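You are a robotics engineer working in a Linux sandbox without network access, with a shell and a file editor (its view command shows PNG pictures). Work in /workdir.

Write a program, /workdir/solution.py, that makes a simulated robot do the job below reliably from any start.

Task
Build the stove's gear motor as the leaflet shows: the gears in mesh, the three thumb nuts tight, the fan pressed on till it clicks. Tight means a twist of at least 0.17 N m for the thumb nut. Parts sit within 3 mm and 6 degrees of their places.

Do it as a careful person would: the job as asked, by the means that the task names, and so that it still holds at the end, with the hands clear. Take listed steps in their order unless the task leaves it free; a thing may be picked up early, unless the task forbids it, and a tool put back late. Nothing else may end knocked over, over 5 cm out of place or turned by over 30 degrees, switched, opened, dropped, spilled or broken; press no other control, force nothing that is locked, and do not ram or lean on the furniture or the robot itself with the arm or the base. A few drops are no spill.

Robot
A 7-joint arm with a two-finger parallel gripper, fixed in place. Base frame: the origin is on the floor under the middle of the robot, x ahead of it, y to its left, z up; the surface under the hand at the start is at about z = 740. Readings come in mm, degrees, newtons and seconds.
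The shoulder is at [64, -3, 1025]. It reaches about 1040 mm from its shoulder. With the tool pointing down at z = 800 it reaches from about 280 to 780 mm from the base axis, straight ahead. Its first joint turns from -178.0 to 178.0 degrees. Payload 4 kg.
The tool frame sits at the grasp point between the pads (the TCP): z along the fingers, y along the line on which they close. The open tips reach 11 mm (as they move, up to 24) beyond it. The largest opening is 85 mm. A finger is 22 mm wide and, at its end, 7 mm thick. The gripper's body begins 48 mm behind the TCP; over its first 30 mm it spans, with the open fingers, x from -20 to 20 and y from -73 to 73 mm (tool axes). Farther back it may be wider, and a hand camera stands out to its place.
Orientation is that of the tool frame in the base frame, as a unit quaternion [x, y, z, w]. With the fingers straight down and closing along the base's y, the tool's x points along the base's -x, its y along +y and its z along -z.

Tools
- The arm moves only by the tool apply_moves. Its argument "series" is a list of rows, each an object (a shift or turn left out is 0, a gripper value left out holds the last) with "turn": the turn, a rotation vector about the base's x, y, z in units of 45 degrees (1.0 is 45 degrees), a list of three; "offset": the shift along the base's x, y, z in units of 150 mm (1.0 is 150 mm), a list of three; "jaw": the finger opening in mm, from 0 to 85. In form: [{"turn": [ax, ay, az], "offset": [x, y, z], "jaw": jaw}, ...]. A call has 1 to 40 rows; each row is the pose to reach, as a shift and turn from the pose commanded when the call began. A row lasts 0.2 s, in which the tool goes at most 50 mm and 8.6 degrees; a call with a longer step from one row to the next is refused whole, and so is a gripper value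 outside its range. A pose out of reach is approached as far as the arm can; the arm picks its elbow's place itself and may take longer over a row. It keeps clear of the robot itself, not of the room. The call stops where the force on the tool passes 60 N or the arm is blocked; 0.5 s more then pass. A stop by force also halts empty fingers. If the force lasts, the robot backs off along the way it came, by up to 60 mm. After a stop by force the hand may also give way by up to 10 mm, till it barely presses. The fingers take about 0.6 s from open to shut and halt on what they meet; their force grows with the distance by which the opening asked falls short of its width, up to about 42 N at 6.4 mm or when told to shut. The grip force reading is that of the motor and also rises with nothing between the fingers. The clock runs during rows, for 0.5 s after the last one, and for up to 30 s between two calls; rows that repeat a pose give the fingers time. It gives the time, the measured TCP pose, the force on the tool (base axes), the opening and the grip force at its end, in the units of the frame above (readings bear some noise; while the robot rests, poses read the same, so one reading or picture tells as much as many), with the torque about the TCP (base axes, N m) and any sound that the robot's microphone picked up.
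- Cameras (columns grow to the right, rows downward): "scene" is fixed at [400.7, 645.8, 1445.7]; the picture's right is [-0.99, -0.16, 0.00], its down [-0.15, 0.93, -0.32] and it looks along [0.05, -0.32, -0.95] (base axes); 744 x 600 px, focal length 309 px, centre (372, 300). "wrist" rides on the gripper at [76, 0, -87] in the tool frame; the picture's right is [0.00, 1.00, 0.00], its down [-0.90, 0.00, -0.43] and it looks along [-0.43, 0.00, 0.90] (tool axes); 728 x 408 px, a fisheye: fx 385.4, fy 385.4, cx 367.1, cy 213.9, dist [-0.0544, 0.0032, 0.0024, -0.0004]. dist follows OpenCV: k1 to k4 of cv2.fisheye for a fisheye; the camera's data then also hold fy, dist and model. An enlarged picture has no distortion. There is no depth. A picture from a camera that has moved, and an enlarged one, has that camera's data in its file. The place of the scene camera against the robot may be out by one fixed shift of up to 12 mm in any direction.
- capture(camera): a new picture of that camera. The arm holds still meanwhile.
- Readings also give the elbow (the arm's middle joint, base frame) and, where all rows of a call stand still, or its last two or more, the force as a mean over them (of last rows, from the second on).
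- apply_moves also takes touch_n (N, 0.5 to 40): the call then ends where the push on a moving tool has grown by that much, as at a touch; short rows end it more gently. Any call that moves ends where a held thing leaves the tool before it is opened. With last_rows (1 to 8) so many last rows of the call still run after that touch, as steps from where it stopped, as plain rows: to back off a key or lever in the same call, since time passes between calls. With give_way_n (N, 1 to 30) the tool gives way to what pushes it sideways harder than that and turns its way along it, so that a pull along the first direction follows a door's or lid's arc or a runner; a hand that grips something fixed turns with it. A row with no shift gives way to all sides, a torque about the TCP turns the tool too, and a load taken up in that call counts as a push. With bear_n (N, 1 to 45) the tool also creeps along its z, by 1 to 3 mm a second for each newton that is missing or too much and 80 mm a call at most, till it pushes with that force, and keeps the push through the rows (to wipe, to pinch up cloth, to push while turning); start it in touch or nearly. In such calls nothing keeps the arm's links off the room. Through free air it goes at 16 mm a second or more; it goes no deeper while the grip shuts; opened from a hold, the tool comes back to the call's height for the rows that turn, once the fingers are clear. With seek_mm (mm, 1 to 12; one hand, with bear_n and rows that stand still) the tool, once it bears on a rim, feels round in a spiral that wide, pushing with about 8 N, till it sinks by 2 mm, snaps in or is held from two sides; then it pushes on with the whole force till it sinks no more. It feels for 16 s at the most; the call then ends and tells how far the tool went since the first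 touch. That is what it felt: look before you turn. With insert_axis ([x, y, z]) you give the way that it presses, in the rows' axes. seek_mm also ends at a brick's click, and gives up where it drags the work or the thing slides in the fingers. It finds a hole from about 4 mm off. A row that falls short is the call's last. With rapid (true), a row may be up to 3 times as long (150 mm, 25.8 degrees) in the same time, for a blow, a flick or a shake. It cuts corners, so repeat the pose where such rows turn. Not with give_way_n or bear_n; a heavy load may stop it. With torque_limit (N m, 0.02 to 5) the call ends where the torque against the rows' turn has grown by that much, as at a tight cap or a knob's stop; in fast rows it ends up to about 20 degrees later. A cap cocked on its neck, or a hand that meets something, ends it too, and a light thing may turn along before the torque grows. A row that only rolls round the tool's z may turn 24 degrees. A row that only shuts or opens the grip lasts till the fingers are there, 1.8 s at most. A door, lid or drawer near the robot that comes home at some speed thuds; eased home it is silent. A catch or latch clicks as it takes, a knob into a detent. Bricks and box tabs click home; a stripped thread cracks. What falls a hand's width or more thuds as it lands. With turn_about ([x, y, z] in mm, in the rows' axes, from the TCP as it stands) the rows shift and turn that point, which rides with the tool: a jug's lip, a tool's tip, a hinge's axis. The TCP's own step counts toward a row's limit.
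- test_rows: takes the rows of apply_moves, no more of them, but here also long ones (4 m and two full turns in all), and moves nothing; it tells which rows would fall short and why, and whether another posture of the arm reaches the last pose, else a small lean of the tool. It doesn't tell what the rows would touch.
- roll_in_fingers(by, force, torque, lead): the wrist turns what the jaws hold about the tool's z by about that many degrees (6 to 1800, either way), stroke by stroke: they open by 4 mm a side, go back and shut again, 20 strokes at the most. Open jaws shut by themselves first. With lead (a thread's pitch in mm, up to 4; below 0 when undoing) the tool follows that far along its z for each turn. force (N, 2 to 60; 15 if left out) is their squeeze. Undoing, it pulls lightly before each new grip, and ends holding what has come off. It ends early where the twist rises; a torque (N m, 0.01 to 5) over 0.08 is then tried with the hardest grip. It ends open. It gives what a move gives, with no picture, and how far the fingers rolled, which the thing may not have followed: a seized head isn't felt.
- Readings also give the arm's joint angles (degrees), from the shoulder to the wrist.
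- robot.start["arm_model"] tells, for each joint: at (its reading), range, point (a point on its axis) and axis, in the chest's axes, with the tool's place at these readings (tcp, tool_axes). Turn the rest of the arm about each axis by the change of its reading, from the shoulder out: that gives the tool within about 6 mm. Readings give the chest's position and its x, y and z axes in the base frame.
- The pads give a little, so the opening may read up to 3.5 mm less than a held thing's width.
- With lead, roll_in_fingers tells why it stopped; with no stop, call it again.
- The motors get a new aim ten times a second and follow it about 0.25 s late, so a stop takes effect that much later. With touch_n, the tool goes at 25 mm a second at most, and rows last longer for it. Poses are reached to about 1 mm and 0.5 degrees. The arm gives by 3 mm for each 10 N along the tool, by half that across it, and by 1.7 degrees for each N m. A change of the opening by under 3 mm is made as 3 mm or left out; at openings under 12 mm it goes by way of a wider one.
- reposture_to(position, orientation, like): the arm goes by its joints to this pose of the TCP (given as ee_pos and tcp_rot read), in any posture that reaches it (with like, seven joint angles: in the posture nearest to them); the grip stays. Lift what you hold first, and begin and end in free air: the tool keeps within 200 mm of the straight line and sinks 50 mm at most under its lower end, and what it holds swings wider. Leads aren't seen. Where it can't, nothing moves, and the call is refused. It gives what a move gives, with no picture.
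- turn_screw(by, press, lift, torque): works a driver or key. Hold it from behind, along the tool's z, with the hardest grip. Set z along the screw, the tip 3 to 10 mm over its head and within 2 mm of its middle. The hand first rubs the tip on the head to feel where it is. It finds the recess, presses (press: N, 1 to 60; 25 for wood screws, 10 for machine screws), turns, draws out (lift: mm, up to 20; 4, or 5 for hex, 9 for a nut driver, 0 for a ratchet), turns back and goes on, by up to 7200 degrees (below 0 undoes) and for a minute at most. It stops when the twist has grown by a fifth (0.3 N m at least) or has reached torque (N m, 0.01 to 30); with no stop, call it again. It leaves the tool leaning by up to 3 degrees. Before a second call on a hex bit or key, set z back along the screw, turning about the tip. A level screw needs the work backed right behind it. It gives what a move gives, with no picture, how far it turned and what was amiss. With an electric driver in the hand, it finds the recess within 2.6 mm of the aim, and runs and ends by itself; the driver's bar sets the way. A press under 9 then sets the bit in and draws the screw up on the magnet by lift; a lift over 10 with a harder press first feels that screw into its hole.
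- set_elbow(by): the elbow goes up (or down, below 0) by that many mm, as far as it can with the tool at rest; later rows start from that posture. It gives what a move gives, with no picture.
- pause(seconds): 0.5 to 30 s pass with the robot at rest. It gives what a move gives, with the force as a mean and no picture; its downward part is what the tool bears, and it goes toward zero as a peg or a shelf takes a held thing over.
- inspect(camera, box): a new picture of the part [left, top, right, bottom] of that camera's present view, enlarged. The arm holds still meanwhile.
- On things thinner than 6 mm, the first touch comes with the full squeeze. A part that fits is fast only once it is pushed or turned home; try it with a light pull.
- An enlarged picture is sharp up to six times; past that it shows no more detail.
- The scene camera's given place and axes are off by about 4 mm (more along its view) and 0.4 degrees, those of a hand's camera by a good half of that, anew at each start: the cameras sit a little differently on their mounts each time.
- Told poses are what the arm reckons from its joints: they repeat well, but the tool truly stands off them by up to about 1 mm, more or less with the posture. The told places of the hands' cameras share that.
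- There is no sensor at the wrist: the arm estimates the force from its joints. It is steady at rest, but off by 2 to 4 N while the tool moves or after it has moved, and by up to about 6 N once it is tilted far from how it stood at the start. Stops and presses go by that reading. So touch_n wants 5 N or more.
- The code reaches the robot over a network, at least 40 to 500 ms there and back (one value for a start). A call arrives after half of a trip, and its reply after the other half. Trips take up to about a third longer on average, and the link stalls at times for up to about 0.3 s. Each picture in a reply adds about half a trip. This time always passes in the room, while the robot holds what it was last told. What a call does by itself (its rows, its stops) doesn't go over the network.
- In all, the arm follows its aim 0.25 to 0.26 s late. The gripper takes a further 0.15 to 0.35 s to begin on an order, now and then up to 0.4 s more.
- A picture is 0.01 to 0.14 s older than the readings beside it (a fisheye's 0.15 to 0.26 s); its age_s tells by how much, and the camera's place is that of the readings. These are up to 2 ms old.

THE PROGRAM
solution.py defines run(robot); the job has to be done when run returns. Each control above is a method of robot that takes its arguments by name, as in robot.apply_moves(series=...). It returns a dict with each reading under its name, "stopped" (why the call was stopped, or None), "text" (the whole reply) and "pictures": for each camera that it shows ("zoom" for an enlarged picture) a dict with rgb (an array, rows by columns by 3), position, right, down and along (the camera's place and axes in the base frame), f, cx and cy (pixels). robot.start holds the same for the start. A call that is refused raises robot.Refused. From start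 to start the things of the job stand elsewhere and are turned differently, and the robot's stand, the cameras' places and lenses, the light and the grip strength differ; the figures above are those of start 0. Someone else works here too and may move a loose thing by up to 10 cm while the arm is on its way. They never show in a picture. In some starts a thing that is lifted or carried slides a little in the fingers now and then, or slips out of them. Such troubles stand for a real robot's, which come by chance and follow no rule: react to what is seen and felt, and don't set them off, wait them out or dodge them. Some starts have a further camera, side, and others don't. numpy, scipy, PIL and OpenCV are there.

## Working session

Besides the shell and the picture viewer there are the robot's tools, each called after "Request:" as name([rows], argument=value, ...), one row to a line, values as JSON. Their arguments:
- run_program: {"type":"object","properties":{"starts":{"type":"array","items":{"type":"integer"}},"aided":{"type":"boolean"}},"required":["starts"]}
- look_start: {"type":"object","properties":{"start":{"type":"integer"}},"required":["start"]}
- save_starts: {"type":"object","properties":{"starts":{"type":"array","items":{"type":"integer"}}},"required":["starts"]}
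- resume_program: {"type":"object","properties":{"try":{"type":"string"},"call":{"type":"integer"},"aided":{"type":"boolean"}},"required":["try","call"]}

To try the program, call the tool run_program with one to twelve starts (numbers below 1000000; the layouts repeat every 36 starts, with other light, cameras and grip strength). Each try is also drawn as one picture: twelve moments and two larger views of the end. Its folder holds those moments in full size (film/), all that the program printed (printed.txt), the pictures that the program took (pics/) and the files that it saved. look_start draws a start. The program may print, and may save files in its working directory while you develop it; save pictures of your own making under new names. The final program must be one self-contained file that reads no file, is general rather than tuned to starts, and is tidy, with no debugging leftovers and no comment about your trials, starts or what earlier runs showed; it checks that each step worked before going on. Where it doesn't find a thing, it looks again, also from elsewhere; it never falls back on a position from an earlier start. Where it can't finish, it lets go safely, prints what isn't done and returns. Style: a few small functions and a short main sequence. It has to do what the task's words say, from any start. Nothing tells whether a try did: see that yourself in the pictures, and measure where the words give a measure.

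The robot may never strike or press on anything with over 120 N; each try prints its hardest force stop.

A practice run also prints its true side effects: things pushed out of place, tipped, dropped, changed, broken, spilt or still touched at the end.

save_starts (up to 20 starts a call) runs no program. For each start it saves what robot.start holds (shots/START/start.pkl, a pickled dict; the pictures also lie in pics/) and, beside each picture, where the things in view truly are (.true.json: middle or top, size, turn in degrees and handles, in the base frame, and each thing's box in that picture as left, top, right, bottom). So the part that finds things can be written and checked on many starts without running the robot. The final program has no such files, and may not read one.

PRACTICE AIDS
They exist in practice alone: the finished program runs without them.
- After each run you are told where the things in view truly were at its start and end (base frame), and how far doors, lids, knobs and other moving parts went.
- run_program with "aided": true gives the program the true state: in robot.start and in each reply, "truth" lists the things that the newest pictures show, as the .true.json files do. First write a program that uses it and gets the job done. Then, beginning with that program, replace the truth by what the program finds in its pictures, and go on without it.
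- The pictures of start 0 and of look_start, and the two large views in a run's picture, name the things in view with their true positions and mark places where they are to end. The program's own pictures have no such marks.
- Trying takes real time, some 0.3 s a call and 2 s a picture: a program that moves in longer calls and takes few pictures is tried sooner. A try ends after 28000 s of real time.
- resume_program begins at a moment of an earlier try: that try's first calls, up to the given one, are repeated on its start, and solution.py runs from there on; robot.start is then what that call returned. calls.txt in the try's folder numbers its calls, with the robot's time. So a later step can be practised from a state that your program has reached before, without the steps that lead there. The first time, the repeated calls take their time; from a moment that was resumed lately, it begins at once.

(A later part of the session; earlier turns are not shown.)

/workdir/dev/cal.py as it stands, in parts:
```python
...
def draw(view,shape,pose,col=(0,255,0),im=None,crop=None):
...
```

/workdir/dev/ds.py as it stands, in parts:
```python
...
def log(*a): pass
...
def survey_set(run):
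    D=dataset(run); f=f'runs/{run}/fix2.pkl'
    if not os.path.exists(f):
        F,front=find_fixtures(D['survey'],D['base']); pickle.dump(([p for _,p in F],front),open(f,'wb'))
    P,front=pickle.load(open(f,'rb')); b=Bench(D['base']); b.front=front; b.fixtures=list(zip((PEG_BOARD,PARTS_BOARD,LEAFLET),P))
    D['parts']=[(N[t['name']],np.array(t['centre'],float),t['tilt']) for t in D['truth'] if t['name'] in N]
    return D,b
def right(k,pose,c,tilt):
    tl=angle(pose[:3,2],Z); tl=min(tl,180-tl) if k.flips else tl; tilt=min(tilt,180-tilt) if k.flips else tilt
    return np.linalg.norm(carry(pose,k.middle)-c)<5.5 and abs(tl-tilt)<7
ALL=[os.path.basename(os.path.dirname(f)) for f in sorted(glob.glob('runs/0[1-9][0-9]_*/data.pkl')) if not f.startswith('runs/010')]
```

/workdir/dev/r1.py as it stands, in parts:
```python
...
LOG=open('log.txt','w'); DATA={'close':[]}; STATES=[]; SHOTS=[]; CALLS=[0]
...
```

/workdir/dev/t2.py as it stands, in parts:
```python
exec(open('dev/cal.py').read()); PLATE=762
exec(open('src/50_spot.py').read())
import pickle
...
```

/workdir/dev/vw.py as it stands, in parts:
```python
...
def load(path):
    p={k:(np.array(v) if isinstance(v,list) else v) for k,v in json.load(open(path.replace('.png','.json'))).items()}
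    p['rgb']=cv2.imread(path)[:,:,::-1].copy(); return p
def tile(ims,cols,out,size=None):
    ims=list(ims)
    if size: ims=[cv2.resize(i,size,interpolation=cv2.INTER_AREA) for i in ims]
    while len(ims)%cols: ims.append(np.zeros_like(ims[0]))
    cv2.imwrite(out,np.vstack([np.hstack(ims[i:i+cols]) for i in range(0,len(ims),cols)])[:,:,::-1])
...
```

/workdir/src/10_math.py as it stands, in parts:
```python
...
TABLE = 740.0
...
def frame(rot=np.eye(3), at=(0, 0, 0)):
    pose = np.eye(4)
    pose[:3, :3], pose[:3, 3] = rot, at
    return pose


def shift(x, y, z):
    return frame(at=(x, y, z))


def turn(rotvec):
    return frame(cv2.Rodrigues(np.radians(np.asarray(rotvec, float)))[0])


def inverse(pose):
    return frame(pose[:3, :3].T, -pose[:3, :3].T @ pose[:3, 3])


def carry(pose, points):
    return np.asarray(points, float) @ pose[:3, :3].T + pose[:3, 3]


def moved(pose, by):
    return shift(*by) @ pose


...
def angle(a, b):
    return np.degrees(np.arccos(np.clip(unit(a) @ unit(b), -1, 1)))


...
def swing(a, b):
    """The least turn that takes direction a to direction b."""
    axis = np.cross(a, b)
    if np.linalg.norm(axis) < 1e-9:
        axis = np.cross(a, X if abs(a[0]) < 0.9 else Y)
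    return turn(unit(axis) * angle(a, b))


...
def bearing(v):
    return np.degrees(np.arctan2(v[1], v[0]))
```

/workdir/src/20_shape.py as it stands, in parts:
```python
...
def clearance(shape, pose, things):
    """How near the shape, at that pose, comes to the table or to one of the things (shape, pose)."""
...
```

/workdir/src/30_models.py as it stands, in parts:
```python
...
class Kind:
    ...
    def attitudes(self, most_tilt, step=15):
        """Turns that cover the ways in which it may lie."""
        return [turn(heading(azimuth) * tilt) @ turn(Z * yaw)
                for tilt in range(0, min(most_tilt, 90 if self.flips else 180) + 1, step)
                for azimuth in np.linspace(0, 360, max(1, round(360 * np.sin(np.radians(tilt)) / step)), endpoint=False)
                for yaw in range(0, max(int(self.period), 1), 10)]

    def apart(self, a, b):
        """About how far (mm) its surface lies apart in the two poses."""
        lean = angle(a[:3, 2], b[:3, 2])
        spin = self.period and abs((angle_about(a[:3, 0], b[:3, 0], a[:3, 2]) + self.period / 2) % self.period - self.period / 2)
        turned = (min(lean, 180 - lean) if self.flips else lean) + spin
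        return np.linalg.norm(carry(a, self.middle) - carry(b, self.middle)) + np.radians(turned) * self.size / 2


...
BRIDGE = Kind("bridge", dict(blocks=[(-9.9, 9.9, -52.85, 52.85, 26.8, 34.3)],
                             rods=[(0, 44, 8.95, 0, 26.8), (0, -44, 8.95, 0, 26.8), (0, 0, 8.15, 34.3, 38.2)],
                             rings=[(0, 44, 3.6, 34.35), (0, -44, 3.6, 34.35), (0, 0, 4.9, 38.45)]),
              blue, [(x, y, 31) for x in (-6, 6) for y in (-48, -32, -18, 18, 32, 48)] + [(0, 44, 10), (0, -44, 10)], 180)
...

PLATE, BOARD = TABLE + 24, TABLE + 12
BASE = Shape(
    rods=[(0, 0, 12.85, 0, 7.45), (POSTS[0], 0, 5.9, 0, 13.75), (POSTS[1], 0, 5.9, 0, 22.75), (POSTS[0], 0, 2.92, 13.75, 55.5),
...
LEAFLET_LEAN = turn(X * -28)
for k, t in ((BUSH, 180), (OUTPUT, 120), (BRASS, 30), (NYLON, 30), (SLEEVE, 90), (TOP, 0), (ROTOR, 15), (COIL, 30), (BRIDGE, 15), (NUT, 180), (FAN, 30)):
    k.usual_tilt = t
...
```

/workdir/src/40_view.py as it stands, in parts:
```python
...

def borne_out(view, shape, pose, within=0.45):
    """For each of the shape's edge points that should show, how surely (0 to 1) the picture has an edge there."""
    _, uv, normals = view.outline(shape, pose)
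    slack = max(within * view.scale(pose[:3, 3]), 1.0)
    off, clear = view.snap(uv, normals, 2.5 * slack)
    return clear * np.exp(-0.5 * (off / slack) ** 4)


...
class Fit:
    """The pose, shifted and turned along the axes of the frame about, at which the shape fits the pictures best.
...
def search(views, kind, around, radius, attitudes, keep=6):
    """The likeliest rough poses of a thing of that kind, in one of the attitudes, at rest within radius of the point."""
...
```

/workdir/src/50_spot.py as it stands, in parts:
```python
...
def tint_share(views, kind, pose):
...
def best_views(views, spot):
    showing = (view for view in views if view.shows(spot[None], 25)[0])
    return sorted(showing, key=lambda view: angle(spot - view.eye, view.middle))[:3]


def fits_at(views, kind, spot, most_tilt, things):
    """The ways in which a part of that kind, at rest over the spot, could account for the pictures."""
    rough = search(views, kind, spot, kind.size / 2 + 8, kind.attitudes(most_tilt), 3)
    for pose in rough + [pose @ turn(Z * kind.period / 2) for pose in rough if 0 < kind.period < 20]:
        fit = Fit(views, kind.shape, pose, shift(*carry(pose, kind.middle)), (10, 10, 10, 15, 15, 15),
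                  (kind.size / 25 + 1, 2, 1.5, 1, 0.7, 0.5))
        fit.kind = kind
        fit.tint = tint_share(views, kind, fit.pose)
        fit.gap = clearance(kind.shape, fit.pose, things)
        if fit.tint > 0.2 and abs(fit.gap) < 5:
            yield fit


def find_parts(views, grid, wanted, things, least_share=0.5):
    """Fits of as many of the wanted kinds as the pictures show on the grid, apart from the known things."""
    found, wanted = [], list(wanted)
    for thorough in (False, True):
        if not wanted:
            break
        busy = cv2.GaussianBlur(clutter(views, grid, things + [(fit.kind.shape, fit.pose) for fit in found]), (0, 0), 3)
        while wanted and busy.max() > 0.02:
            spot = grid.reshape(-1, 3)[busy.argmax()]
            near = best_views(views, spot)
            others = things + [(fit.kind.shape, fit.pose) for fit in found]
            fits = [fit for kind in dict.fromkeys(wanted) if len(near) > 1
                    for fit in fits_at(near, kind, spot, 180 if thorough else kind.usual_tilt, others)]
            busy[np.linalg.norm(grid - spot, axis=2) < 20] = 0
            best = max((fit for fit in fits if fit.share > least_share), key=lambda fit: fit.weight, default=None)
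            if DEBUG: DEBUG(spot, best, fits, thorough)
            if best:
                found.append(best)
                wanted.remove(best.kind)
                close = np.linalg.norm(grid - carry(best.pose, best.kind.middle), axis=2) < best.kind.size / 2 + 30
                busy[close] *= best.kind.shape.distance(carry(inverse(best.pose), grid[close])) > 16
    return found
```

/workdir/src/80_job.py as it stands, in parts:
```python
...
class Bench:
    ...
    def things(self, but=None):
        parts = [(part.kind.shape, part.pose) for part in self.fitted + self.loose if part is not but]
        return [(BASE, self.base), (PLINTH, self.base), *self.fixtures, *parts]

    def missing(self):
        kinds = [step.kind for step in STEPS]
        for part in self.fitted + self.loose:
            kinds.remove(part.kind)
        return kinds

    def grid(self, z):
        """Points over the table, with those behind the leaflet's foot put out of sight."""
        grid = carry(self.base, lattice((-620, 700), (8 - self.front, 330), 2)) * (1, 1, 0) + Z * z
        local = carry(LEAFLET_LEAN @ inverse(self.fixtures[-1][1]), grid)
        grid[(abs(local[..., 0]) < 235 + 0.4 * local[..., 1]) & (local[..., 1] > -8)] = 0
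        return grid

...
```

```bash
cd /workdir; cat dev/r1.py dev/ds.py dev/t18.py dev/t19.py dev/t8.py dev/par.sh dev/build.sh dev/vw.py dev/cal.py; ls runs
```

```text
import pickle, time, traceback, os
N={'flanged bush':BUSH,'output gear':OUTPUT,'brass gear':BRASS,'nylon gear':NYLON,'spacer sleeve':SLEEVE,'top plate':TOP,'motor rotor':ROTOR,'motor coil':COIL,'bearing bridge':BRIDGE,'thumb nut':NUT,'cooling fan':FAN}
KN={k.name:k for k in N.values()}
LOG=open('log.txt','w'); DATA={'close':[]}; STATES=[]; SHOTS=[]; CALLS=[0]
def log(*a):
    def f(v):
        if isinstance(v,(float,np.floating)): return f'{v:.2f}'
        if isinstance(v,(np.ndarray,list)): return '('+' '.join(f'{x:.1f}' if abs(x)>=1 else f'{x:.2f}' for x in np.ravel(v))+')'
        return str(v).replace('the force on the tool changed by as much as was asked','TOUCH').split('; the commanded')[0].replace('stopped in ','')
    LOG.write(' '.join(map(f,a))+'\n'); LOG.flush()
def tail(arm): return ' | '.join(l for l in arm.reply['text'].split('\n') if l.split(':')[0] not in ('time','ee_pos','tcp_rot','wrist_force','ft_torque','grip_width','grasp_force','joint angles','elbow','chest position','chest axes','mean force') and not l.startswith(('joints allow','stopped in')))
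def plain(v):
    d=dict(v.__dict__); d['screens']=None; d['rgb']=cv2.imencode('.png',v.rgb)[1]; d['blurs']={}; return d
def state(arm,bench):
    return dict(mount=arm.mount,centre=arm.centre,base=bench.base,fixtures=[p for _,p in bench.fixtures],loose=[(p.kind.name,p.pose) for p in bench.loose],fitted=[(p.kind.name,p.pose) for p in bench.fitted],lens={k:(v if k!='rgb' else v[:,:,:1]*0) for k,v in arm.lens.items()} if not STATES else None,time=arm.reply['time'])
def note(tag,views):
    if tag=='cal': DATA['cal']=[plain(v) for v in views]
    else: AGAIN.append(dict(views=[plain(v) for v in views],state=state(ARM[0],ARM[1])))
AGAIN=[]; ARM=[]
def shot(tag,view,arm,bench,**k):
    SHOTS.append(dict(tag=tag,view=plain(view),jaw=arm.jaw,state=dict(state(arm,bench),lens=None),**k))
def begin(robot,arm):
    DATA['truth']=truth=robot.start['truth']
    bench=find_base(arm); log('base',bench.base[:3,3],bearing(bench.base[:3,0]),'mount',arm.mount[:3,3])
    views=survey(arm,bench,whole_table(bench))
    DATA['survey']=[plain(v) for v in views]; DATA['base']=bench.base; pickle.dump(DATA,open('data.pkl','wb'))
    bench.fixtures,front=find_fixtures(views,bench.base)
    for t in truth:
        if t['name'] in N:
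            k=N[t['name']]; spot=np.array(t['centre'],float)
            near=sorted((v for v in views if v.shows(spot[None],25)[0]),key=lambda v:angle(spot-v.eye,v.middle))[:3]
            if t['tilt']<3:
                poses=[shift(*spot)@turn(Z*(t['yaw']+d))@shift(*-k.middle) for d in (0,90,180,270)]
                poses=[moved(p,Z*(t['foot_top_z'][0]-p[2,3])) for p in poses]
                fits=[Fit(near,k.shape,p,shift(*spot),(3,3,.05,.01,.01,5)) for p in poses]
            else:
                fits=[Fit(near,k.shape,p,shift(*spot),(3,3,3,15,15,15)) for p in search(near,k,spot,10,[a for a in k.attitudes(t['tilt']+15) if abs(angle(a[:3,2],Z)-t['tilt'])<16])]
            f=max(fits,key=lambda f:f.weight); bench.loose.append(Part(k,f.pose,near))
            if f.share<.45 or np.linalg.norm(bench.loose[-1].middle-spot)>2.5: log('doubt',k.name,f.share,bench.loose[-1].middle-spot)
    return bench
def restore(arm,run_):
    S=pickle.load(open(f'/workdir/runs/{run_}/states.pkl','rb')); s=min(S,key=lambda s:abs(s['time']-arm.reply['time']))
    arm.lens=S[0]['lens']; arm.mount=s['mount']; arm.centre=s['centre']; b=Bench(s['base']); b.fixtures=list(zip((PEG_BOARD,PARTS_BOARD,LEAFLET),s['fixtures']))
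    b.loose=[Part(KN[n],p) for n,p in s['loose']]; b.fitted=[Part(KN[n],p) for n,p in s['fitted']]; return b
def TWIST_TEST(arm,step):
    if step is not STEPS[11] or not TWIST: return
    arm.grip(0); p=arm.pose; out=[]
    for k in range(1,26):
        arm.rows([arm.pose@turn(Z*(2 if k<12 else 6))]*4)
        out.append(f"{turn_between(p,arm.pose)[2]:.1f}:{arm.reply['ft_torque'][2]:.2f}"+(tail(arm) if 'heard' in tail(arm) else ''))
        if 'heard' in tail(arm): break
    log('  twist test',*out); arm.grip(arm.jaw+9)
TWIST=True
RESUME=None; LAST=15
def run(robot):
    if RESUME: robot.start['pictures']={'wrist':None}
    arm=Arm(robot)
    try:
        bench=restore(arm,RESUME) if RESUME else begin(robot,arm)
        ARM[:]=arm,bench
        if not RESUME: clear_site(arm,bench)
        for i,step in list(enumerate(STEPS))[len(bench.fitted):LAST]:
            arm.rows([arm.pose]); STATES.append(state(arm,bench)); log('== step',i,step.kind.name,'t',arm.reply['time'])
            ARM[:]=arm,bench; assemble(arm,bench,step)
        arm.go(moved(arm.pose,Z*60))
    except Exception as e:
        log(traceback.format_exc()[-300:]); print('FAILED',e)
    pickle.dump(STATES,open('states.pkl','wb')); pickle.dump(SHOTS,open('shots.pkl','wb')); pickle.dump(AGAIN,open('again.pkl','wb'))
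exec(open('dev/cal.py').read())
for f in sorted(glob.glob('src/[3-9]*.py')): exec(open(f).read())
import pickle,time
cv2.setNumThreads(1)
def log(*a): pass
def note(*a): pass
def shot(*a,**k): pass
def mk(d,jaw=85):
    v=View.__new__(View); v.__dict__.update(d); v.rgb=cv2.imdecode(d['rgb'],1); v.blurs={}; v.screens=[(Shape(blocks=fingers(jaw),pitch=50),v.tool)]; return v
def dataset(run,fresh=False):
    D=pickle.load(open(f'runs/{run}/data.pkl','rb'))
    D['cal']=[mk(v) for v in D['cal']]; D['survey']=[mk(v) for v in D['survey']]
    if os.path.exists(f'runs/{run}/cal.pkl') and not fresh: D['base'],D['mount']=pickle.load(open(f'runs/{run}/cal.pkl','rb'))
    else:
        for v in D['cal']: v.pose=v.told
        D['base'],D['mount']=calibrate(D['cal'],spot_base(D['cal'][0])[1]); pickle.dump((D['base'],D['mount']),open(f'runs/{run}/cal.pkl','wb'))
    for v in D['survey']+D['cal']: v.pose=v.told@D['mount']
    return D
def shots(run,mount=None):
    S=pickle.load(open(f'runs/{run}/shots.pkl','rb'))
    for s in S:
        s['view']=mk(s['view'],s['jaw']); s['kind']=KN[s['kind']]
        if mount is not None: s['view'].pose=s['view'].told@mount
    return S
def bench_of(s):
    b=Bench(s['base']); b.fixtures=list(zip((PEG_BOARD,PARTS_BOARD,LEAFLET),s['fixtures']))
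    b.loose=[Part(KN[n],p) for n,p in s['loose']]; b.fitted=[Part(KN[n],p) for n,p in s['fitted']]; return b
N={'flanged bush':BUSH,'output gear':OUTPUT,'brass gear':BRASS,'nylon gear':NYLON,'spacer sleeve':SLEEVE,'top plate':TOP,'motor rotor':ROTOR,'motor coil':COIL,'bearing bridge':BRIDGE,'thumb nut':NUT,'cooling fan':FAN}
KN={k.name:k for k in N.values()}
SETS=(0,2,4,7,10,13,21,22,27,29,31,35)
np.set_printoptions(precision=2,suppress=True,linewidth=200)
def survey_set(run):
    D=dataset(run); f=f'runs/{run}/fix2.pkl'
    if not os.path.exists(f):
        F,front=find_fixtures(D['survey'],D['base']); pickle.dump(([p for _,p in F],front),open(f,'wb'))
    P,front=pickle.load(open(f,'rb')); b=Bench(D['base']); b.front=front; b.fixtures=list(zip((PEG_BOARD,PARTS_BOARD,LEAFLET),P))
    D['parts']=[(N[t['name']],np.array(t['centre'],float),t['tilt']) for t in D['truth'] if t['name'] in N]
    return D,b
def right(k,pose,c,tilt):
    tl=angle(pose[:3,2],Z); tl=min(tl,180-tl) if k.flips else tl; tilt=min(tilt,180-tilt) if k.flips else tilt
    return np.linalg.norm(carry(pose,k.middle)-c)<5.5 and abs(tl-tilt)<7
ALL=[os.path.basename(os.path.dirname(f)) for f in sorted(glob.glob('runs/0[1-9][0-9]_*/data.pkl')) if not f.startswith('runs/010')]
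"own-kind search at the true spot"
exec(open('dev/ds.py').read())
rng=np.random.default_rng(0)
for run in ALL[int(sys.argv[1])::2]:
    D,b=survey_set(run); out=[]; t0=time.time(); sh=[]
    for k,c,tilt in D['parts']:
        spot=np.r_[c[:2]+rng.normal(0,4,2),TABLE+16]; near=best_views(D['survey'],spot)
        fits=list(fits_at(near,k,spot,k.usual_tilt,b.things())); f=max(fits,key=lambda f:f.weight,default=None)
        good=[g for g in fits if right(k,g.pose,c,tilt)]
        if f is None or f not in good: out.append(f'BAD {k.name} t{tilt} n{len(near)} {f and round(f.share,2)} {f and round(angle(f.pose[:3,2],Z))} good {[round(g.share,2) for g in good]}')
        elif f.share<.58: out.append(f'low {k.name} t{tilt} {f.share:.2f}')
    print(run,len(D['parts']),b.front,f'{time.time()-t0:.0f}s',out,flush=True)
exec(open('dev/ds.py').read())
ims=[]
for a in sys.argv[1:]:
    run,name,*tl=a.split(':'); D,b=survey_set(run)
    k,c,tilt=next(p for p in D['parts'] if p[0].name.startswith(name) and (not tl or p[2]==int(tl[0])))
    spot=np.r_[c[:2],TABLE+16]; near=best_views(D['survey'],spot)
    f=max(fits_at(near,k,spot,max(k.usual_tilt,tilt+15),b.things()),key=lambda f:f.weight,default=None)
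    print(a,c,f and (round(f.share,2),np.round(f.shares,2),carry(f.pose,k.middle)-c))
    for v in (near*2)[:3]:
        im=draw(v,k.shape,f.pose) if f else v.rgb; uv=v.project(c); h=(k.size*.6+8)*v.scale(c); s=260/(2*h)
        ims.append(cv2.warpAffine(im,np.array([[s,0,130-s*uv[0]],[0,s,130-s*uv[1]]]),(260,260)))
tile(ims,6,'view/a.png')
exec(open('dev/ds.py').read())
cv2.setNumThreads(1)
def dbg(spot,best,fits,th):
    o=max([f for f in fits if not best or f.kind is not best.kind],key=lambda f:f.weight,default=None)
    LOG.append((spot,best,o,th))
DEBUG=dbg
for s in sys.argv[1:]:
    D=dataset(f'011_start{s}'); t0=time.time(); base=D['base']; LOG=[]
    F,front=pickle.load(open(f'runs/011_start{s}/fix.pkl','rb')); F=[(sh,p) for sh,(_,p) in zip((PEG_BOARD,PARTS_BOARD,LEAFLET),F)]
    grid=carry(base,lattice((-540,620),(-front+8,290),2)); grid[...,2]=TABLE+16
    loc=carry(inverse(F[2][1]@inverse(LEAFLET_LEAN)),grid); grid[(abs(loc[...,0])<235+.4*loc[...,1])&(loc[...,1]>-8)]=0
    found=find_parts(D['survey'],grid,PARTS,F+[(BASE,base),(PLINTH,base)])
    out=[]
    for t in D['truth']:
        if t['name'] not in N: continue
        k=N[t['name']]; c=[f for f in found if f.kind is k and np.linalg.norm(carry(f.pose,k.middle)-t['centre'])<5]
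        tl=c and angle(c[0].pose[:3,2],Z); tl=min(tl,180-tl) if c and k.flips else tl
        if not c or abs(tl-t['tilt'])>7: out.append(f'MISS {k.name} {t["centre"]} {t["tilt"]} {tl}')
    print(s,len(found),f'{time.time()-t0:.0f}s spots {len(LOG)}',out,'low:',[(f.kind.name,round(f.share,2)) for f in found if f.share<.62],
      'close:',[(b.kind.name,round(b.weight,1),o.kind.name,round(o.weight,1),round(o.share,2)) for _,b,o,_ in LOG if b and o and o.weight>.6*b.weight],
      'rejected:',[(o.kind.name,round(o.share,2),np.round(sp[:2]).tolist()) for sp,b,o,_ in LOG if not b and o and o.share>.42],flush=True)
export OMP_NUM_THREADS=1 OPENBLAS_NUM_THREADS=1
(python $1 $2 > view/o1.txt 2>&1 & python $1 $3 > view/o2.txt 2>&1; wait); cat view/o1.txt view/o2.txt | sed 's/np.float64//g'
cat src/[1-9]*.py $1 > solution.py; python -c "import ast;ast.parse(open('solution.py').read())"
"dev helpers: load pictures, draw"
import json,glob,sys,os
import numpy as np, cv2
def load(path):
    p={k:(np.array(v) if isinstance(v,list) else v) for k,v in json.load(open(path.replace('.png','.json'))).items()}
    p['rgb']=cv2.imread(path)[:,:,::-1].copy(); return p
def tile(ims,cols,out,size=None):
    ims=list(ims)
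    if size: ims=[cv2.resize(i,size,interpolation=cv2.INTER_AREA) for i in ims]
    while len(ims)%cols: ims.append(np.zeros_like(ims[0]))
    cv2.imwrite(out,np.vstack([np.hstack(ims[i:i+cols]) for i in range(0,len(ims),cols)])[:,:,::-1])
def ortho(pic,origin,ex,ey,half,scale=8,grid=5):
    "rectify picture on plane origin+ex*u+ey*v; half=(hu,hv) mm"
    u=np.arange(-half[0]*scale,half[0]*scale+1)/scale; v=np.arange(half[1]*scale,-half[1]*scale-1,-1)/scale
    P=np.array(origin)+u[None,:,None]*np.array(ex)+v[:,None,None]*np.array(ey)-pic['position']
    z=P@pic['along']; mx=pic['cx']+pic['f']*(P@pic['right'])/z-0.5; my=pic['cy']+pic['f']*(P@pic['down'])/z-0.5
    im=cv2.remap(pic['rgb'],mx.astype('f4'),my.astype('f4'),cv2.INTER_LINEAR)
    if grid:
        o=im.copy()
        for k in np.arange(-1000,1000,grid):
            if abs(k)<=half[0]:
                x=int(round((k+half[0])*scale)); cv2.line(o,(x,0),(x,o.shape[0]),(0,160,255),1)
                if k%(2*grid)==0: cv2.putText(im,str(k),(x+1,10),0,0.35,(255,0,255),1);cv2.putText(o,str(k),(x+1,10),0,0.35,(255,0,255),1)
            if abs(k)<=half[1]:
                y=int(round((half[1]-k)*scale)); cv2.line(o,(0,y),(o.shape[1],y),(0,160,255),1)
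                if k%(2*grid)==0: cv2.putText(im,str(k),(1,y-1),0,0.35,(255,0,255),1);cv2.putText(o,str(k),(1,y-1),0,0.35,(255,0,255),1)
        im=cv2.addWeighted(im,0.65,o,0.35,0)
    return im
"fit model dimensions"
import sys; sys.path.insert(0,'dev')
from vw import *
for f in ('10_math','20_shape','40_view'): exec(open(f'src/{f}.py').read())
class Frozen(Shape):
    counts=None
    def __init__(s,counts=None,**k):
        s.counts=counts if counts is not None else []; s.rec=counts is None; s.i=0
        super().__init__(**k); s.i0=s.i
    def n(s,n):
        if s.rec: s.counts.append(n)
        else: n=s.counts[s.i]
        s.i+=1; return n
    def ring(s,x,y,r,z):
        a=np.linspace(0,2*np.pi,s.n(max(12,int(2*np.pi*r/s.pitch))),endpoint=False); c,si=np.cos(a),np.sin(a)
        return np.c_[x+r*c,y+r*si,z+0*a],np.c_[-si,c,0*a]
    def line(s,a,b):
        a,b=np.asarray(a,float),np.asarray(b,float); n=s.n(max(1,int(np.linalg.norm(b-a)/s.pitch)))
        return a+np.outer((np.arange(n)+.5)/n,b-a),np.tile(unit(b-a),(n,1))
    def every(s,eye):
        s.i=s.i0
        if s.rec: del s.counts[s.i0:]
        pieces=[(s.points,s.tangents)]
        for x,y,r,foot,top in s.shafts:
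            away=max(np.hypot(eye[0]-x,eye[1]-y),1.5*r)
            for side in(-1,1):
                a=np.arctan2(eye[1]-y,eye[0]-x)+side*np.arccos(r/away); xy=(x+r*np.cos(a),y+r*np.sin(a))
                pieces.append(s.line((*xy,foot),(*xy,top)))
        return [np.vstack(p) for p in zip(*pieces)]
def draw(view,shape,pose,col=(0,255,0),im=None,crop=None):
    im=view.rgb.copy() if im is None else im
    _,uv,n=view.outline(shape,pose)
    for p in uv: cv2.circle(im,(int(p[0]*16),int(p[1]*16)),11,col,-1,cv2.LINE_AA,4)
    if crop and len(uv):
        c=(uv.min(0)+uv.max(0))/2; h=(uv.max(0)-uv.min(0)).max()*0.55+6; s=crop/(2*h)
        im=cv2.warpAffine(im,np.array([[s,0,crop/2-s*c[0]],[0,s,crop/2-s*c[1]]]),(crop,crop),flags=cv2.INTER_AREA if s<1 else cv2.INTER_LINEAR)
    elif crop: im=np.zeros((crop,crop,3),'u1')
    return im
def fitdims(views,make,dims,pose,reaches=(3,2.5,2,1.5,1.5,1,1,.7,.7,.5,.5,.4,.4),mount_sd=(2,2,2,.2,.2,.2),view_sd=.4,dim_sd=3,pose_sd=(10,10,10,5,5,5),pitch=1.0,mount=np.eye(4)):
    names=list(dims); d0=np.array([dims[n] for n in names],float); nd=len(names); nv=len(views)
    sd=np.r_[[dim_sd]*nd,pose_sd,mount_sd,[view_sd]*(3*nv)]; x=np.zeros(len(sd))
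    def setcams(x):
        for i,v in enumerate(views): v.pose=shift(*x[nd+12+3*i:nd+15+3*i])@nudged(v.told@mount,x[nd+6:nd+12])
    def mk(x,c=None): return Frozen(c,pitch=pitch,**make(type('D',(),dict(zip(names,d0+x[:nd])))))
    for reach in reaches:
        setcams(x); sh=mk(x); P=nudged(pose,x[nd:nd+6]); F=[]
        for v in views:
            eye=carry(inverse(P),v.eye); p,t=sh.every(eye); ok=~sh.hides(p,eye)&v.shows(carry(P,p))
            uv=v.project(carry(P,p[ok])); n=unit(v.project(carry(P,p[ok]+.1*t[ok]))-uv)[:,::-1]*(1,-1); sc=v.scale(P[:3,3])
            off,cl=v.snap(uv,n,max(1.5,reach*sc)); F.append((v,ok,n/sc,((uv*n).sum(1)+off)/sc,cl))
        def res(x):
            setcams(x); s=mk(x,sh.counts); P=nudged(pose,x[nd:nd+6])
            return np.concatenate([(v.project(carry(P,s.every(carry(inverse(P),v.eye))[0][ok]))*n).sum(1)-aim for v,ok,n,aim,_ in F])
        r=res(x); cl=np.concatenate([f[4] for f in F]); J=np.column_stack([(res(x+d)-r)/.01 for d in .01*np.eye(len(x))]); ch=0*x
        for w_ in (.6,.35,.25):
            w=cl/(1+((r+J@ch)/(w_*reach))**2)**2/(.4+.5*reach)**2; H=J.T*w@J+np.diag(sd**-2.); ch=-np.linalg.solve(H,J.T*w@r+x/sd**2)
        x=x+ch
    setcams(x); P=nudged(pose,x[nd:nd+6]); e=np.sqrt(np.diag(np.linalg.inv(H)))
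    print(', '.join(f'{n}={v:.2f}({s:.2f})' for n,v,s in zip(names,d0+x[:nd],e)))
    sh=mk(x); sh=Shape(pitch=1.5,**make(type('D',(),dict(zip(names,d0+x[:nd])))))
    print(' pose',np.round(P[:3,3],1),'tilt',round(angle(P[:3,2],Z),2),'yaw',round(bearing(P[:3,0]),1),'mount',np.round(x[nd+6:nd+12],2),'agree',[float(round(agreement([v],sh,P),2)) for v in views])
    return sh,P,nudged(mount,x[nd+6:nd+12])
def views_of(run,ids): return [View(load(f'runs/{run}/pics/{i:03d}_zoom.png')) for i in ids]
002_start1
004_start7
005_start7
006_start25
007_start11
008_start11
009_start24
010_start24
011_start0
011_start10
011_start13
011_start2
011_start21
011_start22
011_start27
011_start29
011_start31
011_start35
011_start4
011_start7
012_start24
012_start5
012_start8
013_start12
013_start3
013_start8
014_start23
014_start3
014_start5
015_start18
015_start5
015_start8
016_start18
017_start38
017_start40
017_start43
017_start45
017_start46
017_start61
017_start62
017_start65
018_start46
```

```bash
cd /workdir; cat > dev/t20.py <<'E'
"where do upright parts stand"
exec(open('dev/ds.py').read())
import collections
S=collections.defaultdict(collections.Counter)
for s in range(36):
    T=json.load(open(glob.glob(f'shots/{s}/pics/*scene*.true.json')[0]))
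    T=T if isinstance(T,list) else T.get('things',T)
    for t in T:
        if t['name'] in N: S[t['name']][(t['foot_top_z'][0],t['tilt'])]+=1
for k,v in S.items(): print(k,sorted(v.items()))
E
python dev/t20.py
```

```text
flanged bush [((736.0, 80), 1), ((738.0, 90), 1), ((740.0, 0), 21), ((740.0, 180), 2), ((752.0, 0), 10)]
output gear [((716.0, 111), 1), ((726.0, 29), 1), ((740.0, 0), 28), ((752.0, 0), 6)]
brass gear [((733.0, 16), 1), ((735.0, 14), 1), ((736.0, 17), 1), ((738.0, 3), 2), ((738.0, 4), 1), ((738.0, 5), 2), ((739.0, 3), 2), ((739.0, 4), 1), ((740.0, 0), 20), ((752.0, 0), 5)]
nylon gear [((730.0, 21), 1), ((737.0, 6), 2), ((737.0, 7), 1), ((738.0, 6), 1), ((740.0, 0), 27), ((742.0, 8), 1), ((748.0, 5), 2), ((752.0, 0), 1)]
spacer sleeve [((736.0, 90), 2), ((737.0, 90), 1), ((738.0, 64), 1), ((738.0, 90), 4), ((740.0, 0), 67), ((752.0, 0), 33)]
motor rotor [((740.0, 0), 28), ((752.0, 0), 8)]
top plate [((764.0, 0), 36)]
motor coil [((734.0, 9), 1), ((735.0, 8), 13), ((735.0, 16), 1), ((735.0, 19), 1), ((735.0, 23), 1), ((735.0, 32), 1), ((737.0, 14), 1), ((739.0, 6), 1), ((739.0, 16), 1), ((739.0, 20), 1), ((740.0, 11), 1), ((740.0, 15), 1), ((741.0, 16), 1), ((745.0, 8), 1), ((745.0, 9), 1), ((746.0, 9), 1), ((747.0, 6), 1), ((747.0, 8), 3), ((750.0, 5), 1), ((751.0, 5), 1), ((751.0, 6), 1), ((757.0, 2), 1)]
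bearing bridge [((739.0, 8), 1), ((739.0, 11), 1), ((739.0, 88), 2), ((740.0, 0), 20), ((740.0, 8), 6), ((752.0, 0), 6)]
thumb nut [((732.0, 49), 2), ((733.0, 48), 1), ((734.0, 54), 1), ((734.0, 90), 1), ((735.0, 63), 1), ((737.0, 25), 1), ((737.0, 53), 1), ((737.0, 90), 1), ((740.0, 0), 73), ((752.0, 0), 26)]
cooling fan [((734.0, 32), 1), ((736.0, 21), 2), ((736.0, 31), 1), ((740.0, 0), 18), ((752.0, 0), 14)]
```

```bash
cd /workdir; python - <<'E'
s=open('src/50_spot.py').read()
a=s.index('def fits_at('); b=s.index('def find_parts(')
s=s[:a]+'''def stood_up(pose, level):
    return shift(*pose[:2, 3], level) @ turn(Z * bearing(pose[:3, 0]))


def polished(views, kind, rough):
    """The best fit that a rough pose leads to; one that stands on a level surface is favoured."""
    if kind.flips and rough[2, 2] < 0:
        rough = kind.flipped(rough)
    reaches, fits = narrowing(kind.size / 16 + 1.5), []
    for pose in kind.phases(rough):
        fits.append(Fit(views, kind.shape, pose, shift(*carry(pose, kind.middle)), (10, 10, 10, 15, 15, 15), reaches))
        middle = carry(pose, kind.middle)
        for level in LEVELS:
            if angle(pose[:3, 2], Z) < 33 and abs(middle[2] - kind.middle[2] - level) < 4 + kind.size / 9:
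                upright = stood_up(swing(pose[:3, 2], Z) @ frame(pose[:3, :3]) @ shift(*-kind.middle), level)
                upright = moved(upright, middle * (1, 1, 0))
                fits.append(Fit(views, kind.shape, upright, upright, (10, 10, 0.01, 0.01, 0.01, 15), reaches))
                fits[-1].weight *= 1.05
    return max(fits, key=lambda fit: fit.weight)


def fits_at(views, kind, spot, most_tilt, things):
    """The ways in which a part of that kind, at rest over the spot, could account for the pictures."""
    for rough in search(views, kind, spot, kind.size / 2 + 8, kind.attitudes(most_tilt), 3):
        fit = polished(views, kind, rough)
        fit.kind = kind
        fit.tint = tint_share(views, kind, fit.pose)
        fit.gap = clearance(kind.shape, fit.pose, things)
        if fit.tint > 0.2 and abs(fit.gap) < 5:
            yield fit


'''+s[b:]
open('src/50_spot.py','w').write(s)
s=open('src/40_view.py').read()
s=s.replace('''def borne_out(''','''def narrowing(reach):
    return np.geomspace(reach, 0.5, 2 + int(3 * np.log(2 * reach)))


def borne_out(''')
open('src/40_view.py','w').write(s)
s=open('src/30_models.py').read()
s=s.replace('''    def apart(self''','''    def flipped(self, pose):
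        return pose @ shift(*2 * self.middle) @ turn(X * 180)

    def phases(self, pose):
        """The pose, and for a gear also the one half a tooth on."""
        return [pose, pose @ turn(Z * self.period / 2)] if 0 < self.period < 20 else [pose]

    def apart(self''')
s=s.replace('PLATE, BOARD = TABLE + 24, TABLE + 12\n','BOARD, PLATE = TABLE + 12, TABLE + 24\nLEVELS = TABLE, BOARD, PLATE\n')
s=s.replace('(BRIDGE, 15)','(BRIDGE, 90)')
open('src/30_models.py','w').write(s)
E
time sh dev/par.sh dev/t18.py 0 1
```

```text
011_start0 15 234 16s []
011_start13 15 234 17s []
011_start21 15 234 19s []
011_start27 15 236 15s ['low bush t0 0.57']
011_start31 15 234 16s []
011_start4 15 234 15s []
012_start24 15 234 15s []
012_start8 15 234 13s ['BAD nut t0 n2 0.71 7 good [(0.67)]']
013_start3 15 234 14s []
016_start18 15 234 15s []
017_start40 15 236 15s []
017_start45 15 234 14s []
017_start61 15 234 13s []
017_start65 15 234 13s []
011_start10 15 234 16s []
011_start2 15 234 16s []
011_start22 14 234 16s []
011_start29 15 236 15s ['low output gear t111 0.48']
011_start35 15 234 15s []
011_start7 15 234 16s []
012_start5 15 234 14s []
013_start12 15 234 15s ['BAD bridge t0 n3 None None good []']
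013_start8 15 234 15s []
017_start38 15 234 16s []
017_start43 15 234 16s []
017_start46 15 234 13s []
017_start62 15 236 12s []
real	3m34.924s
user	6m49.980s
sys	0m0.911s
```

```bash
cd /workdir; cat > dev/t21.py <<'E'
exec(open('dev/ds.py').read())
D,b=survey_set('013_start12')
k,c,tilt=next(p for p in D['parts'] if p[0] is BRIDGE); spot=np.r_[c[:2],TABLE+16]; near=best_views(D['survey'],spot)
for r in search(near,k,spot,k.size/2+8,k.attitudes(90),3):
    f=polished(near,k,r); print(f.share,carry(f.pose,k.middle)-c,tint_share(near,k,f.pose),clearance(k.shape,f.pose,b.things()),[round(clearance(k.shape,f.pose,[t]),1) for t in b.things()])
for s,p in b.fixtures: print(carry(inverse(b.base),p[:3,3]),bearing(p[:3,0])-bearing(b.base[:3,0]))
ims=[]
for v in D['survey']:
    im=v.rgb.copy()
    for s,p in b.fixtures: im=draw(v,s,p,im=im)
    ims.append(im)
tile(ims,6,'view/a.png',(260,260))
E
python dev/t21.py
```

```text
0.8589047824448516 [0.6  0.06 0.22] 0.9767442 -8.327503480410662 [np.float64(12.0), np.float64(12.0), np.float64(12.0), np.float64(-8.3), np.float64(12.0)]
0.8563222768896204 [0.6  0.05 0.22] 0.9767442 -8.324394866120645 [np.float64(12.0), np.float64(12.0), np.float64(12.0), np.float64(-8.3), np.float64(12.0)]
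0.8598081923743224 [0.59 0.06 0.22] 0.9767442 -8.330676206432777 [np.float64(12.0), np.float64(12.0), np.float64(12.0), np.float64(-8.3), np.float64(12.0)]
[-250.82  -31.19  -12.01] 0.04989990516222775
[334.38  23.86 -11.94] 7.514095188217254
[-30.   232.   -23.97] 0.0
```

View /workdir/view/a.png

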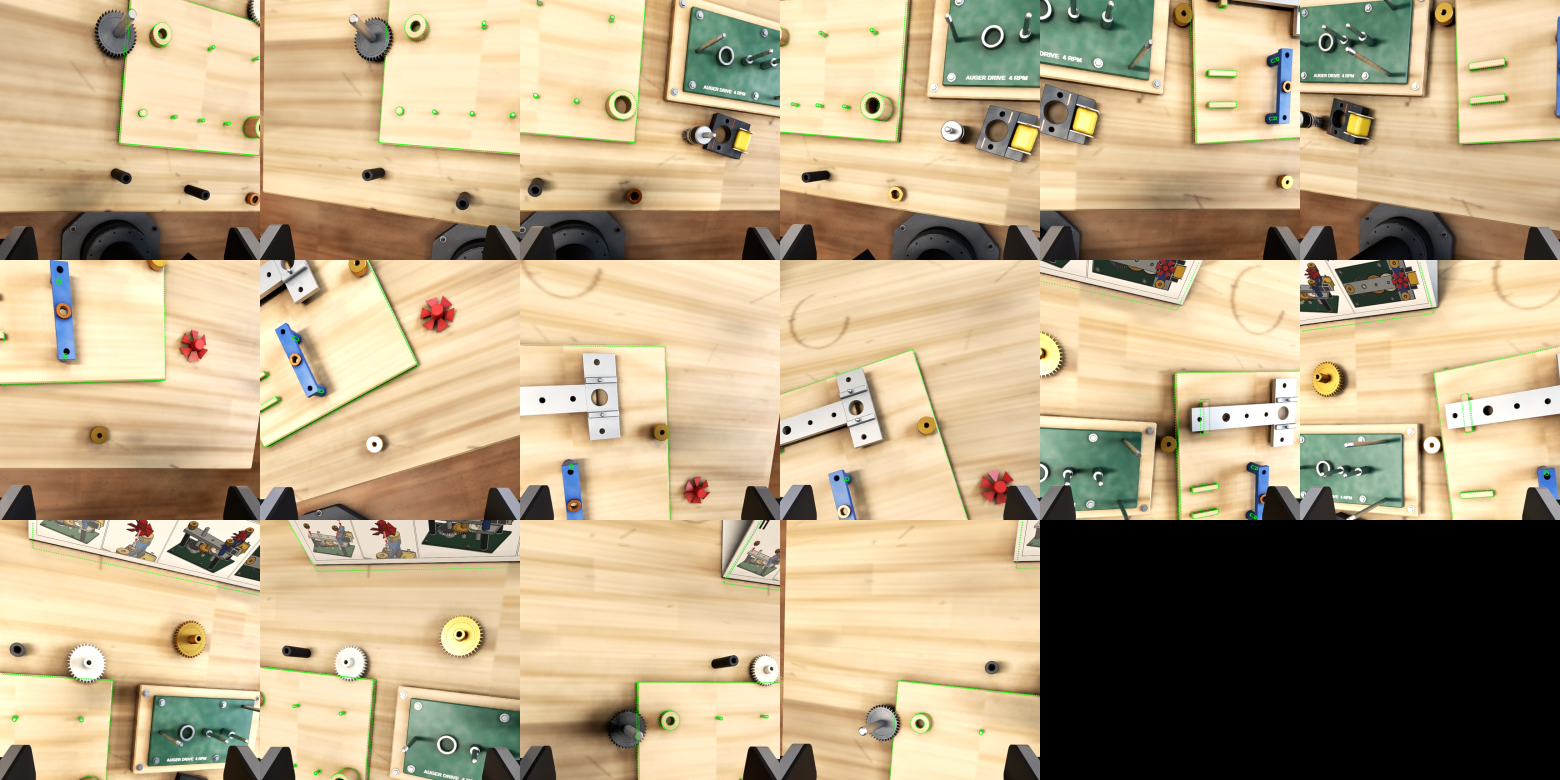

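```bash
cd /workdir; sed -i 's/if fit.tint > 0.2 and abs(fit.gap) < 5:/if fit.tint > 0.2 and -10 < fit.gap < 4:/' src/50_spot.py
cat > dev/t8.py <<'E'
"full find_parts"
exec(open('dev/ds.py').read())
def dbg(spot,best,fits,th):
    o=max([f for f in fits if not best or f.kind is not best.kind],key=lambda f:f.weight,default=None)
    LOG.append((spot,best,o,th))
DEBUG=dbg
runs=ALL[int(sys.argv[1])::2] if sys.argv[1].isdigit() else sys.argv[1].split(',')
for run in runs:
    D,b=survey_set(run); t0=time.time(); LOG=[]
    found=find_parts(D['survey'],b.grid(TABLE+16),b.missing(),b.things())
    out=[f'MISS {k.name} t{tilt}' for k,c,tilt in D['parts'] if not any(f.kind is k and right(k,f.pose,c,tilt) for f in found)]
    for f in found:
        m=carry(f.pose,f.kind.middle); k,c,tilt=min(D['parts'],key=lambda p:np.linalg.norm(p[1]-m))
        if k is not f.kind or not right(k,f.pose,c,tilt): out.append(f'FALSE {f.kind.name} {f.share:.2f} t{angle(f.pose[:3,2],Z):.0f} near {k.name} {np.linalg.norm(c-m):.0f}')
    print(run,len(found),f'{time.time()-t0:.0f}s sp {len(LOG)}',*out,*[f'low:{f.kind.name} {f.share:.2f}' for f in found if f.share<.6],
      *[f'close:{b.kind.name} {b.weight:.1f}/{o.kind.name} {o.weight:.1f}' for _,b,o,_ in LOG if b and o and o.weight>.7*b.weight],
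      *[f'rej:{o.kind.name} {o.share:.2f}' for sp,b,o,_ in LOG if not b and o and o.share>.44],flush=True)
E
sh dev/par.sh dev/t8.py 011_start0,011_start29,011_start4 011_start10,017_start46,011_start7
```

```text
011_start0 15 55s sp 16 close:bridge 13.0/top plate 10.7 rej:sleeve 0.48
011_start29 15 89s sp 16 close:nut 3.8/top plate 5.2
011_start4 15 70s sp 20 close:sleeve 5.7/output gear 4.8
011_start10 15 56s sp 16
017_start46 15 53s sp 15
011_start7 15 71s sp 18 rej:sleeve 0.47
```

```bash
cd /workdir; cp -r src /tmp/src_eval; mkdir -p /tmp/ev && cp -r dev /tmp/ev/ && rm -rf /tmp/ev/src && cp -r src /tmp/ev/src && ln -sfn /workdir/runs /tmp/ev/runs && mkdir -p /tmp/ev/view && cd /tmp/ev && (nohup sh dev/par.sh dev/t8.py 0 1 > /tmp/ev/out.txt 2>&1 &) ; sleep 1; cd /workdir; for s in 40 45 46 65; do echo == $s; grep -E "TROUBLE|aside|set down|found|gone|doubt|sought|short by|Error" runs/017_start$s/log.txt | cut -c1-170 | head -14; done
```

```text
== 40
doubt bush 0.79 (-1.9 2.2 -0.64)
== aside coil (72.4 102.3 -3.8)
 set down (551.4 -204.5 765.2) tilt 0.62 off -0.59 None
 gone coil 0.76
 found coil share 0.77 at (549.2 -203.4 764.1) tilt 7.43
 set down (607.3 49.5 750.9) tilt 105.37 off -2.27 None
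 gone bush 0.22
 found bush share 0.70 at (608.7 60.1 749.8) tilt 66.65
TROUBLE the bush is not where it was jaw 32.00 at (586.7 8.5 789.5) t 255.10
TROUBLE the bush is not where it was jaw 32.00 at (587.0 8.4 788.7) t 283.00
TROUBLE the bush is not where it was jaw 32.40 at (586.4 8.8 789.4) t 311.00
TROUBLE the bush is not where it was jaw 31.60 at (587.0 8.3 789.6) t 339.10
TROUBLE the bush is not where it was jaw 31.60 at (586.8 8.3 789.2) t 367.10
TROUBLE the bush is not where it was jaw 32.00 at (586.2 8.5 789.5) t 395.10
== 45
doubt sleeve 0.87 (-2.6 0.08 0.25)
doubt sleeve 0.51 (-0.04 -1.8 3.8)
== aside nut (173.6 -61.3 -16.8)
 set down (297.1 332.4 747.4) tilt 0.42 off 0.07 None
  sought off (-0.57 -0.06 0.26) F 1.20 jaw 13.70 the tool went since the first touch: [-0.5, -0.5, -31.8]
TROUBLE the sleeve is not where it was jaw 24.50 at (369.8 501.4 802.1) t 448.20
TROUBLE the sleeve is not where it was jaw 24.50 at (369.9 501.7 802.9) t 478.00
TROUBLE the sleeve is not where it was jaw 23.90 at (369.6 501.1 803.2) t 507.80
TROUBLE the sleeve is not where it was jaw 23.90 at (370.3 501.3 803.2) t 537.50
TROUBLE the sleeve is not where it was jaw 24.50 at (370.5 500.6 803.2) t 566.60
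TROUBLE the sleeve is not where it was jaw 23.60 at (369.8 501.3 802.6) t 596.40
TROUBLE the sleeve is not where it was jaw 23.60 at (369.3 500.9 802.5) t 625.50
TROUBLE the sleeve is not where it was jaw 23.90 at (369.3 500.9 803.0) t 655.30
TROUBLE the sleeve is not where it was jaw 24.50 at (369.8 501.3 803.6) t 684.50
== 46
== aside coil (198.2 -91.2 -6.2)
 set down (622.5 6.7 755.2) tilt 0.47 off 1.31 None
 gone coil 0.86
 found coil share 0.86 at (623.7 6.6 753.9) tilt 8.25
TROUBLE the arm did not get there (None) jaw 11.50 at (389.6 283.6 825.6) t 267.30
 gone output gear 0.11
 found output gear share 0.62 at (373.2 293.6 766.8) tilt 104.11
TROUBLE the output gear is not where it was jaw 20.00 at (320.0 344.2 793.2) t 292.30
 gone output gear 0.22
 found output gear share 0.74 at (385.6 281.7 778.5) tilt 0.05
TROUBLE there is no way to take the bridge jaw 67.70 at (632.4 230.7 884.3) t 670.20
TROUBLE there is no way to take the bridge jaw 85.10 at (791.8 -169.4 911.6) t 698.40
TROUBLE there is no way to take the bridge jaw 85.10 at (793.1 -170.1 912.2) t 717.30
TROUBLE there is no way to take the bridge jaw 85.10 at (792.7 -170.1 911.3) t 737.10
== 65
doubt bush 0.65 (-2.2 -1.7 0.22)
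doubt output gear 0.42 (3.7 2.8 -0.90)
doubt brass gear 0.28 (0.26 0.60 -0.20)
doubt nylon gear 0.34 (-0.41 -0.53 0.15)
doubt sleeve 0.86 (-2.1 -1.8 0.25)
doubt sleeve 0.76 (-2.4 -1.4 0.50)
doubt top plate 0.80 (-2.5 -1.3 -1.0)
doubt nut 0.72 (-2.8 -0.50 0.15)
doubt nut 0.66 (-2.5 -0.77 0.15)
doubt nut 0.60 (-2.5 -0.64 0.15)
doubt fan 0.71 (-2.8 -1.1 -0.11)
TROUBLE the output gear is not where it was jaw 20.10 at (294.7 707.1 827.1) t 188.10
 gone output gear 0.37
 found output gear share 0.66 at (274.1 714.1 758.2) tilt 110.95
```

```bash
sleep 420; cat /tmp/ev/view/o1.txt /tmp/ev/view/o2.txt
```

```text
011_start0 15 54s sp 16 close:bridge 13.0/top plate 10.7 rej:sleeve 0.48
011_start13 15 75s sp 15
011_start21 15 82s sp 16
011_start27 15 76s sp 20 low:bush 0.56 low:sleeve 0.51 close:top plate 16.5/bridge 12.1 rej:sleeve 0.47
011_start31 15 80s sp 15
011_start4 15 75s sp 20 close:sleeve 5.7/output gear 4.8
011_start10 15 57s sp 16
011_start2 15 82s sp 15
011_start22 15 77s sp 16 MISS nut t0 FALSE bush 0.78 t0 near rotor 69 FALSE nut 0.51 t80 near sleeve 83 low:nut 0.51 rej:sleeve 0.44
011_start29 15 92s sp 16 close:nut 3.8/top plate 5.2
011_start35 15 81s sp 18
011_start7 15 75s sp 18 rej:sleeve 0.47
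```

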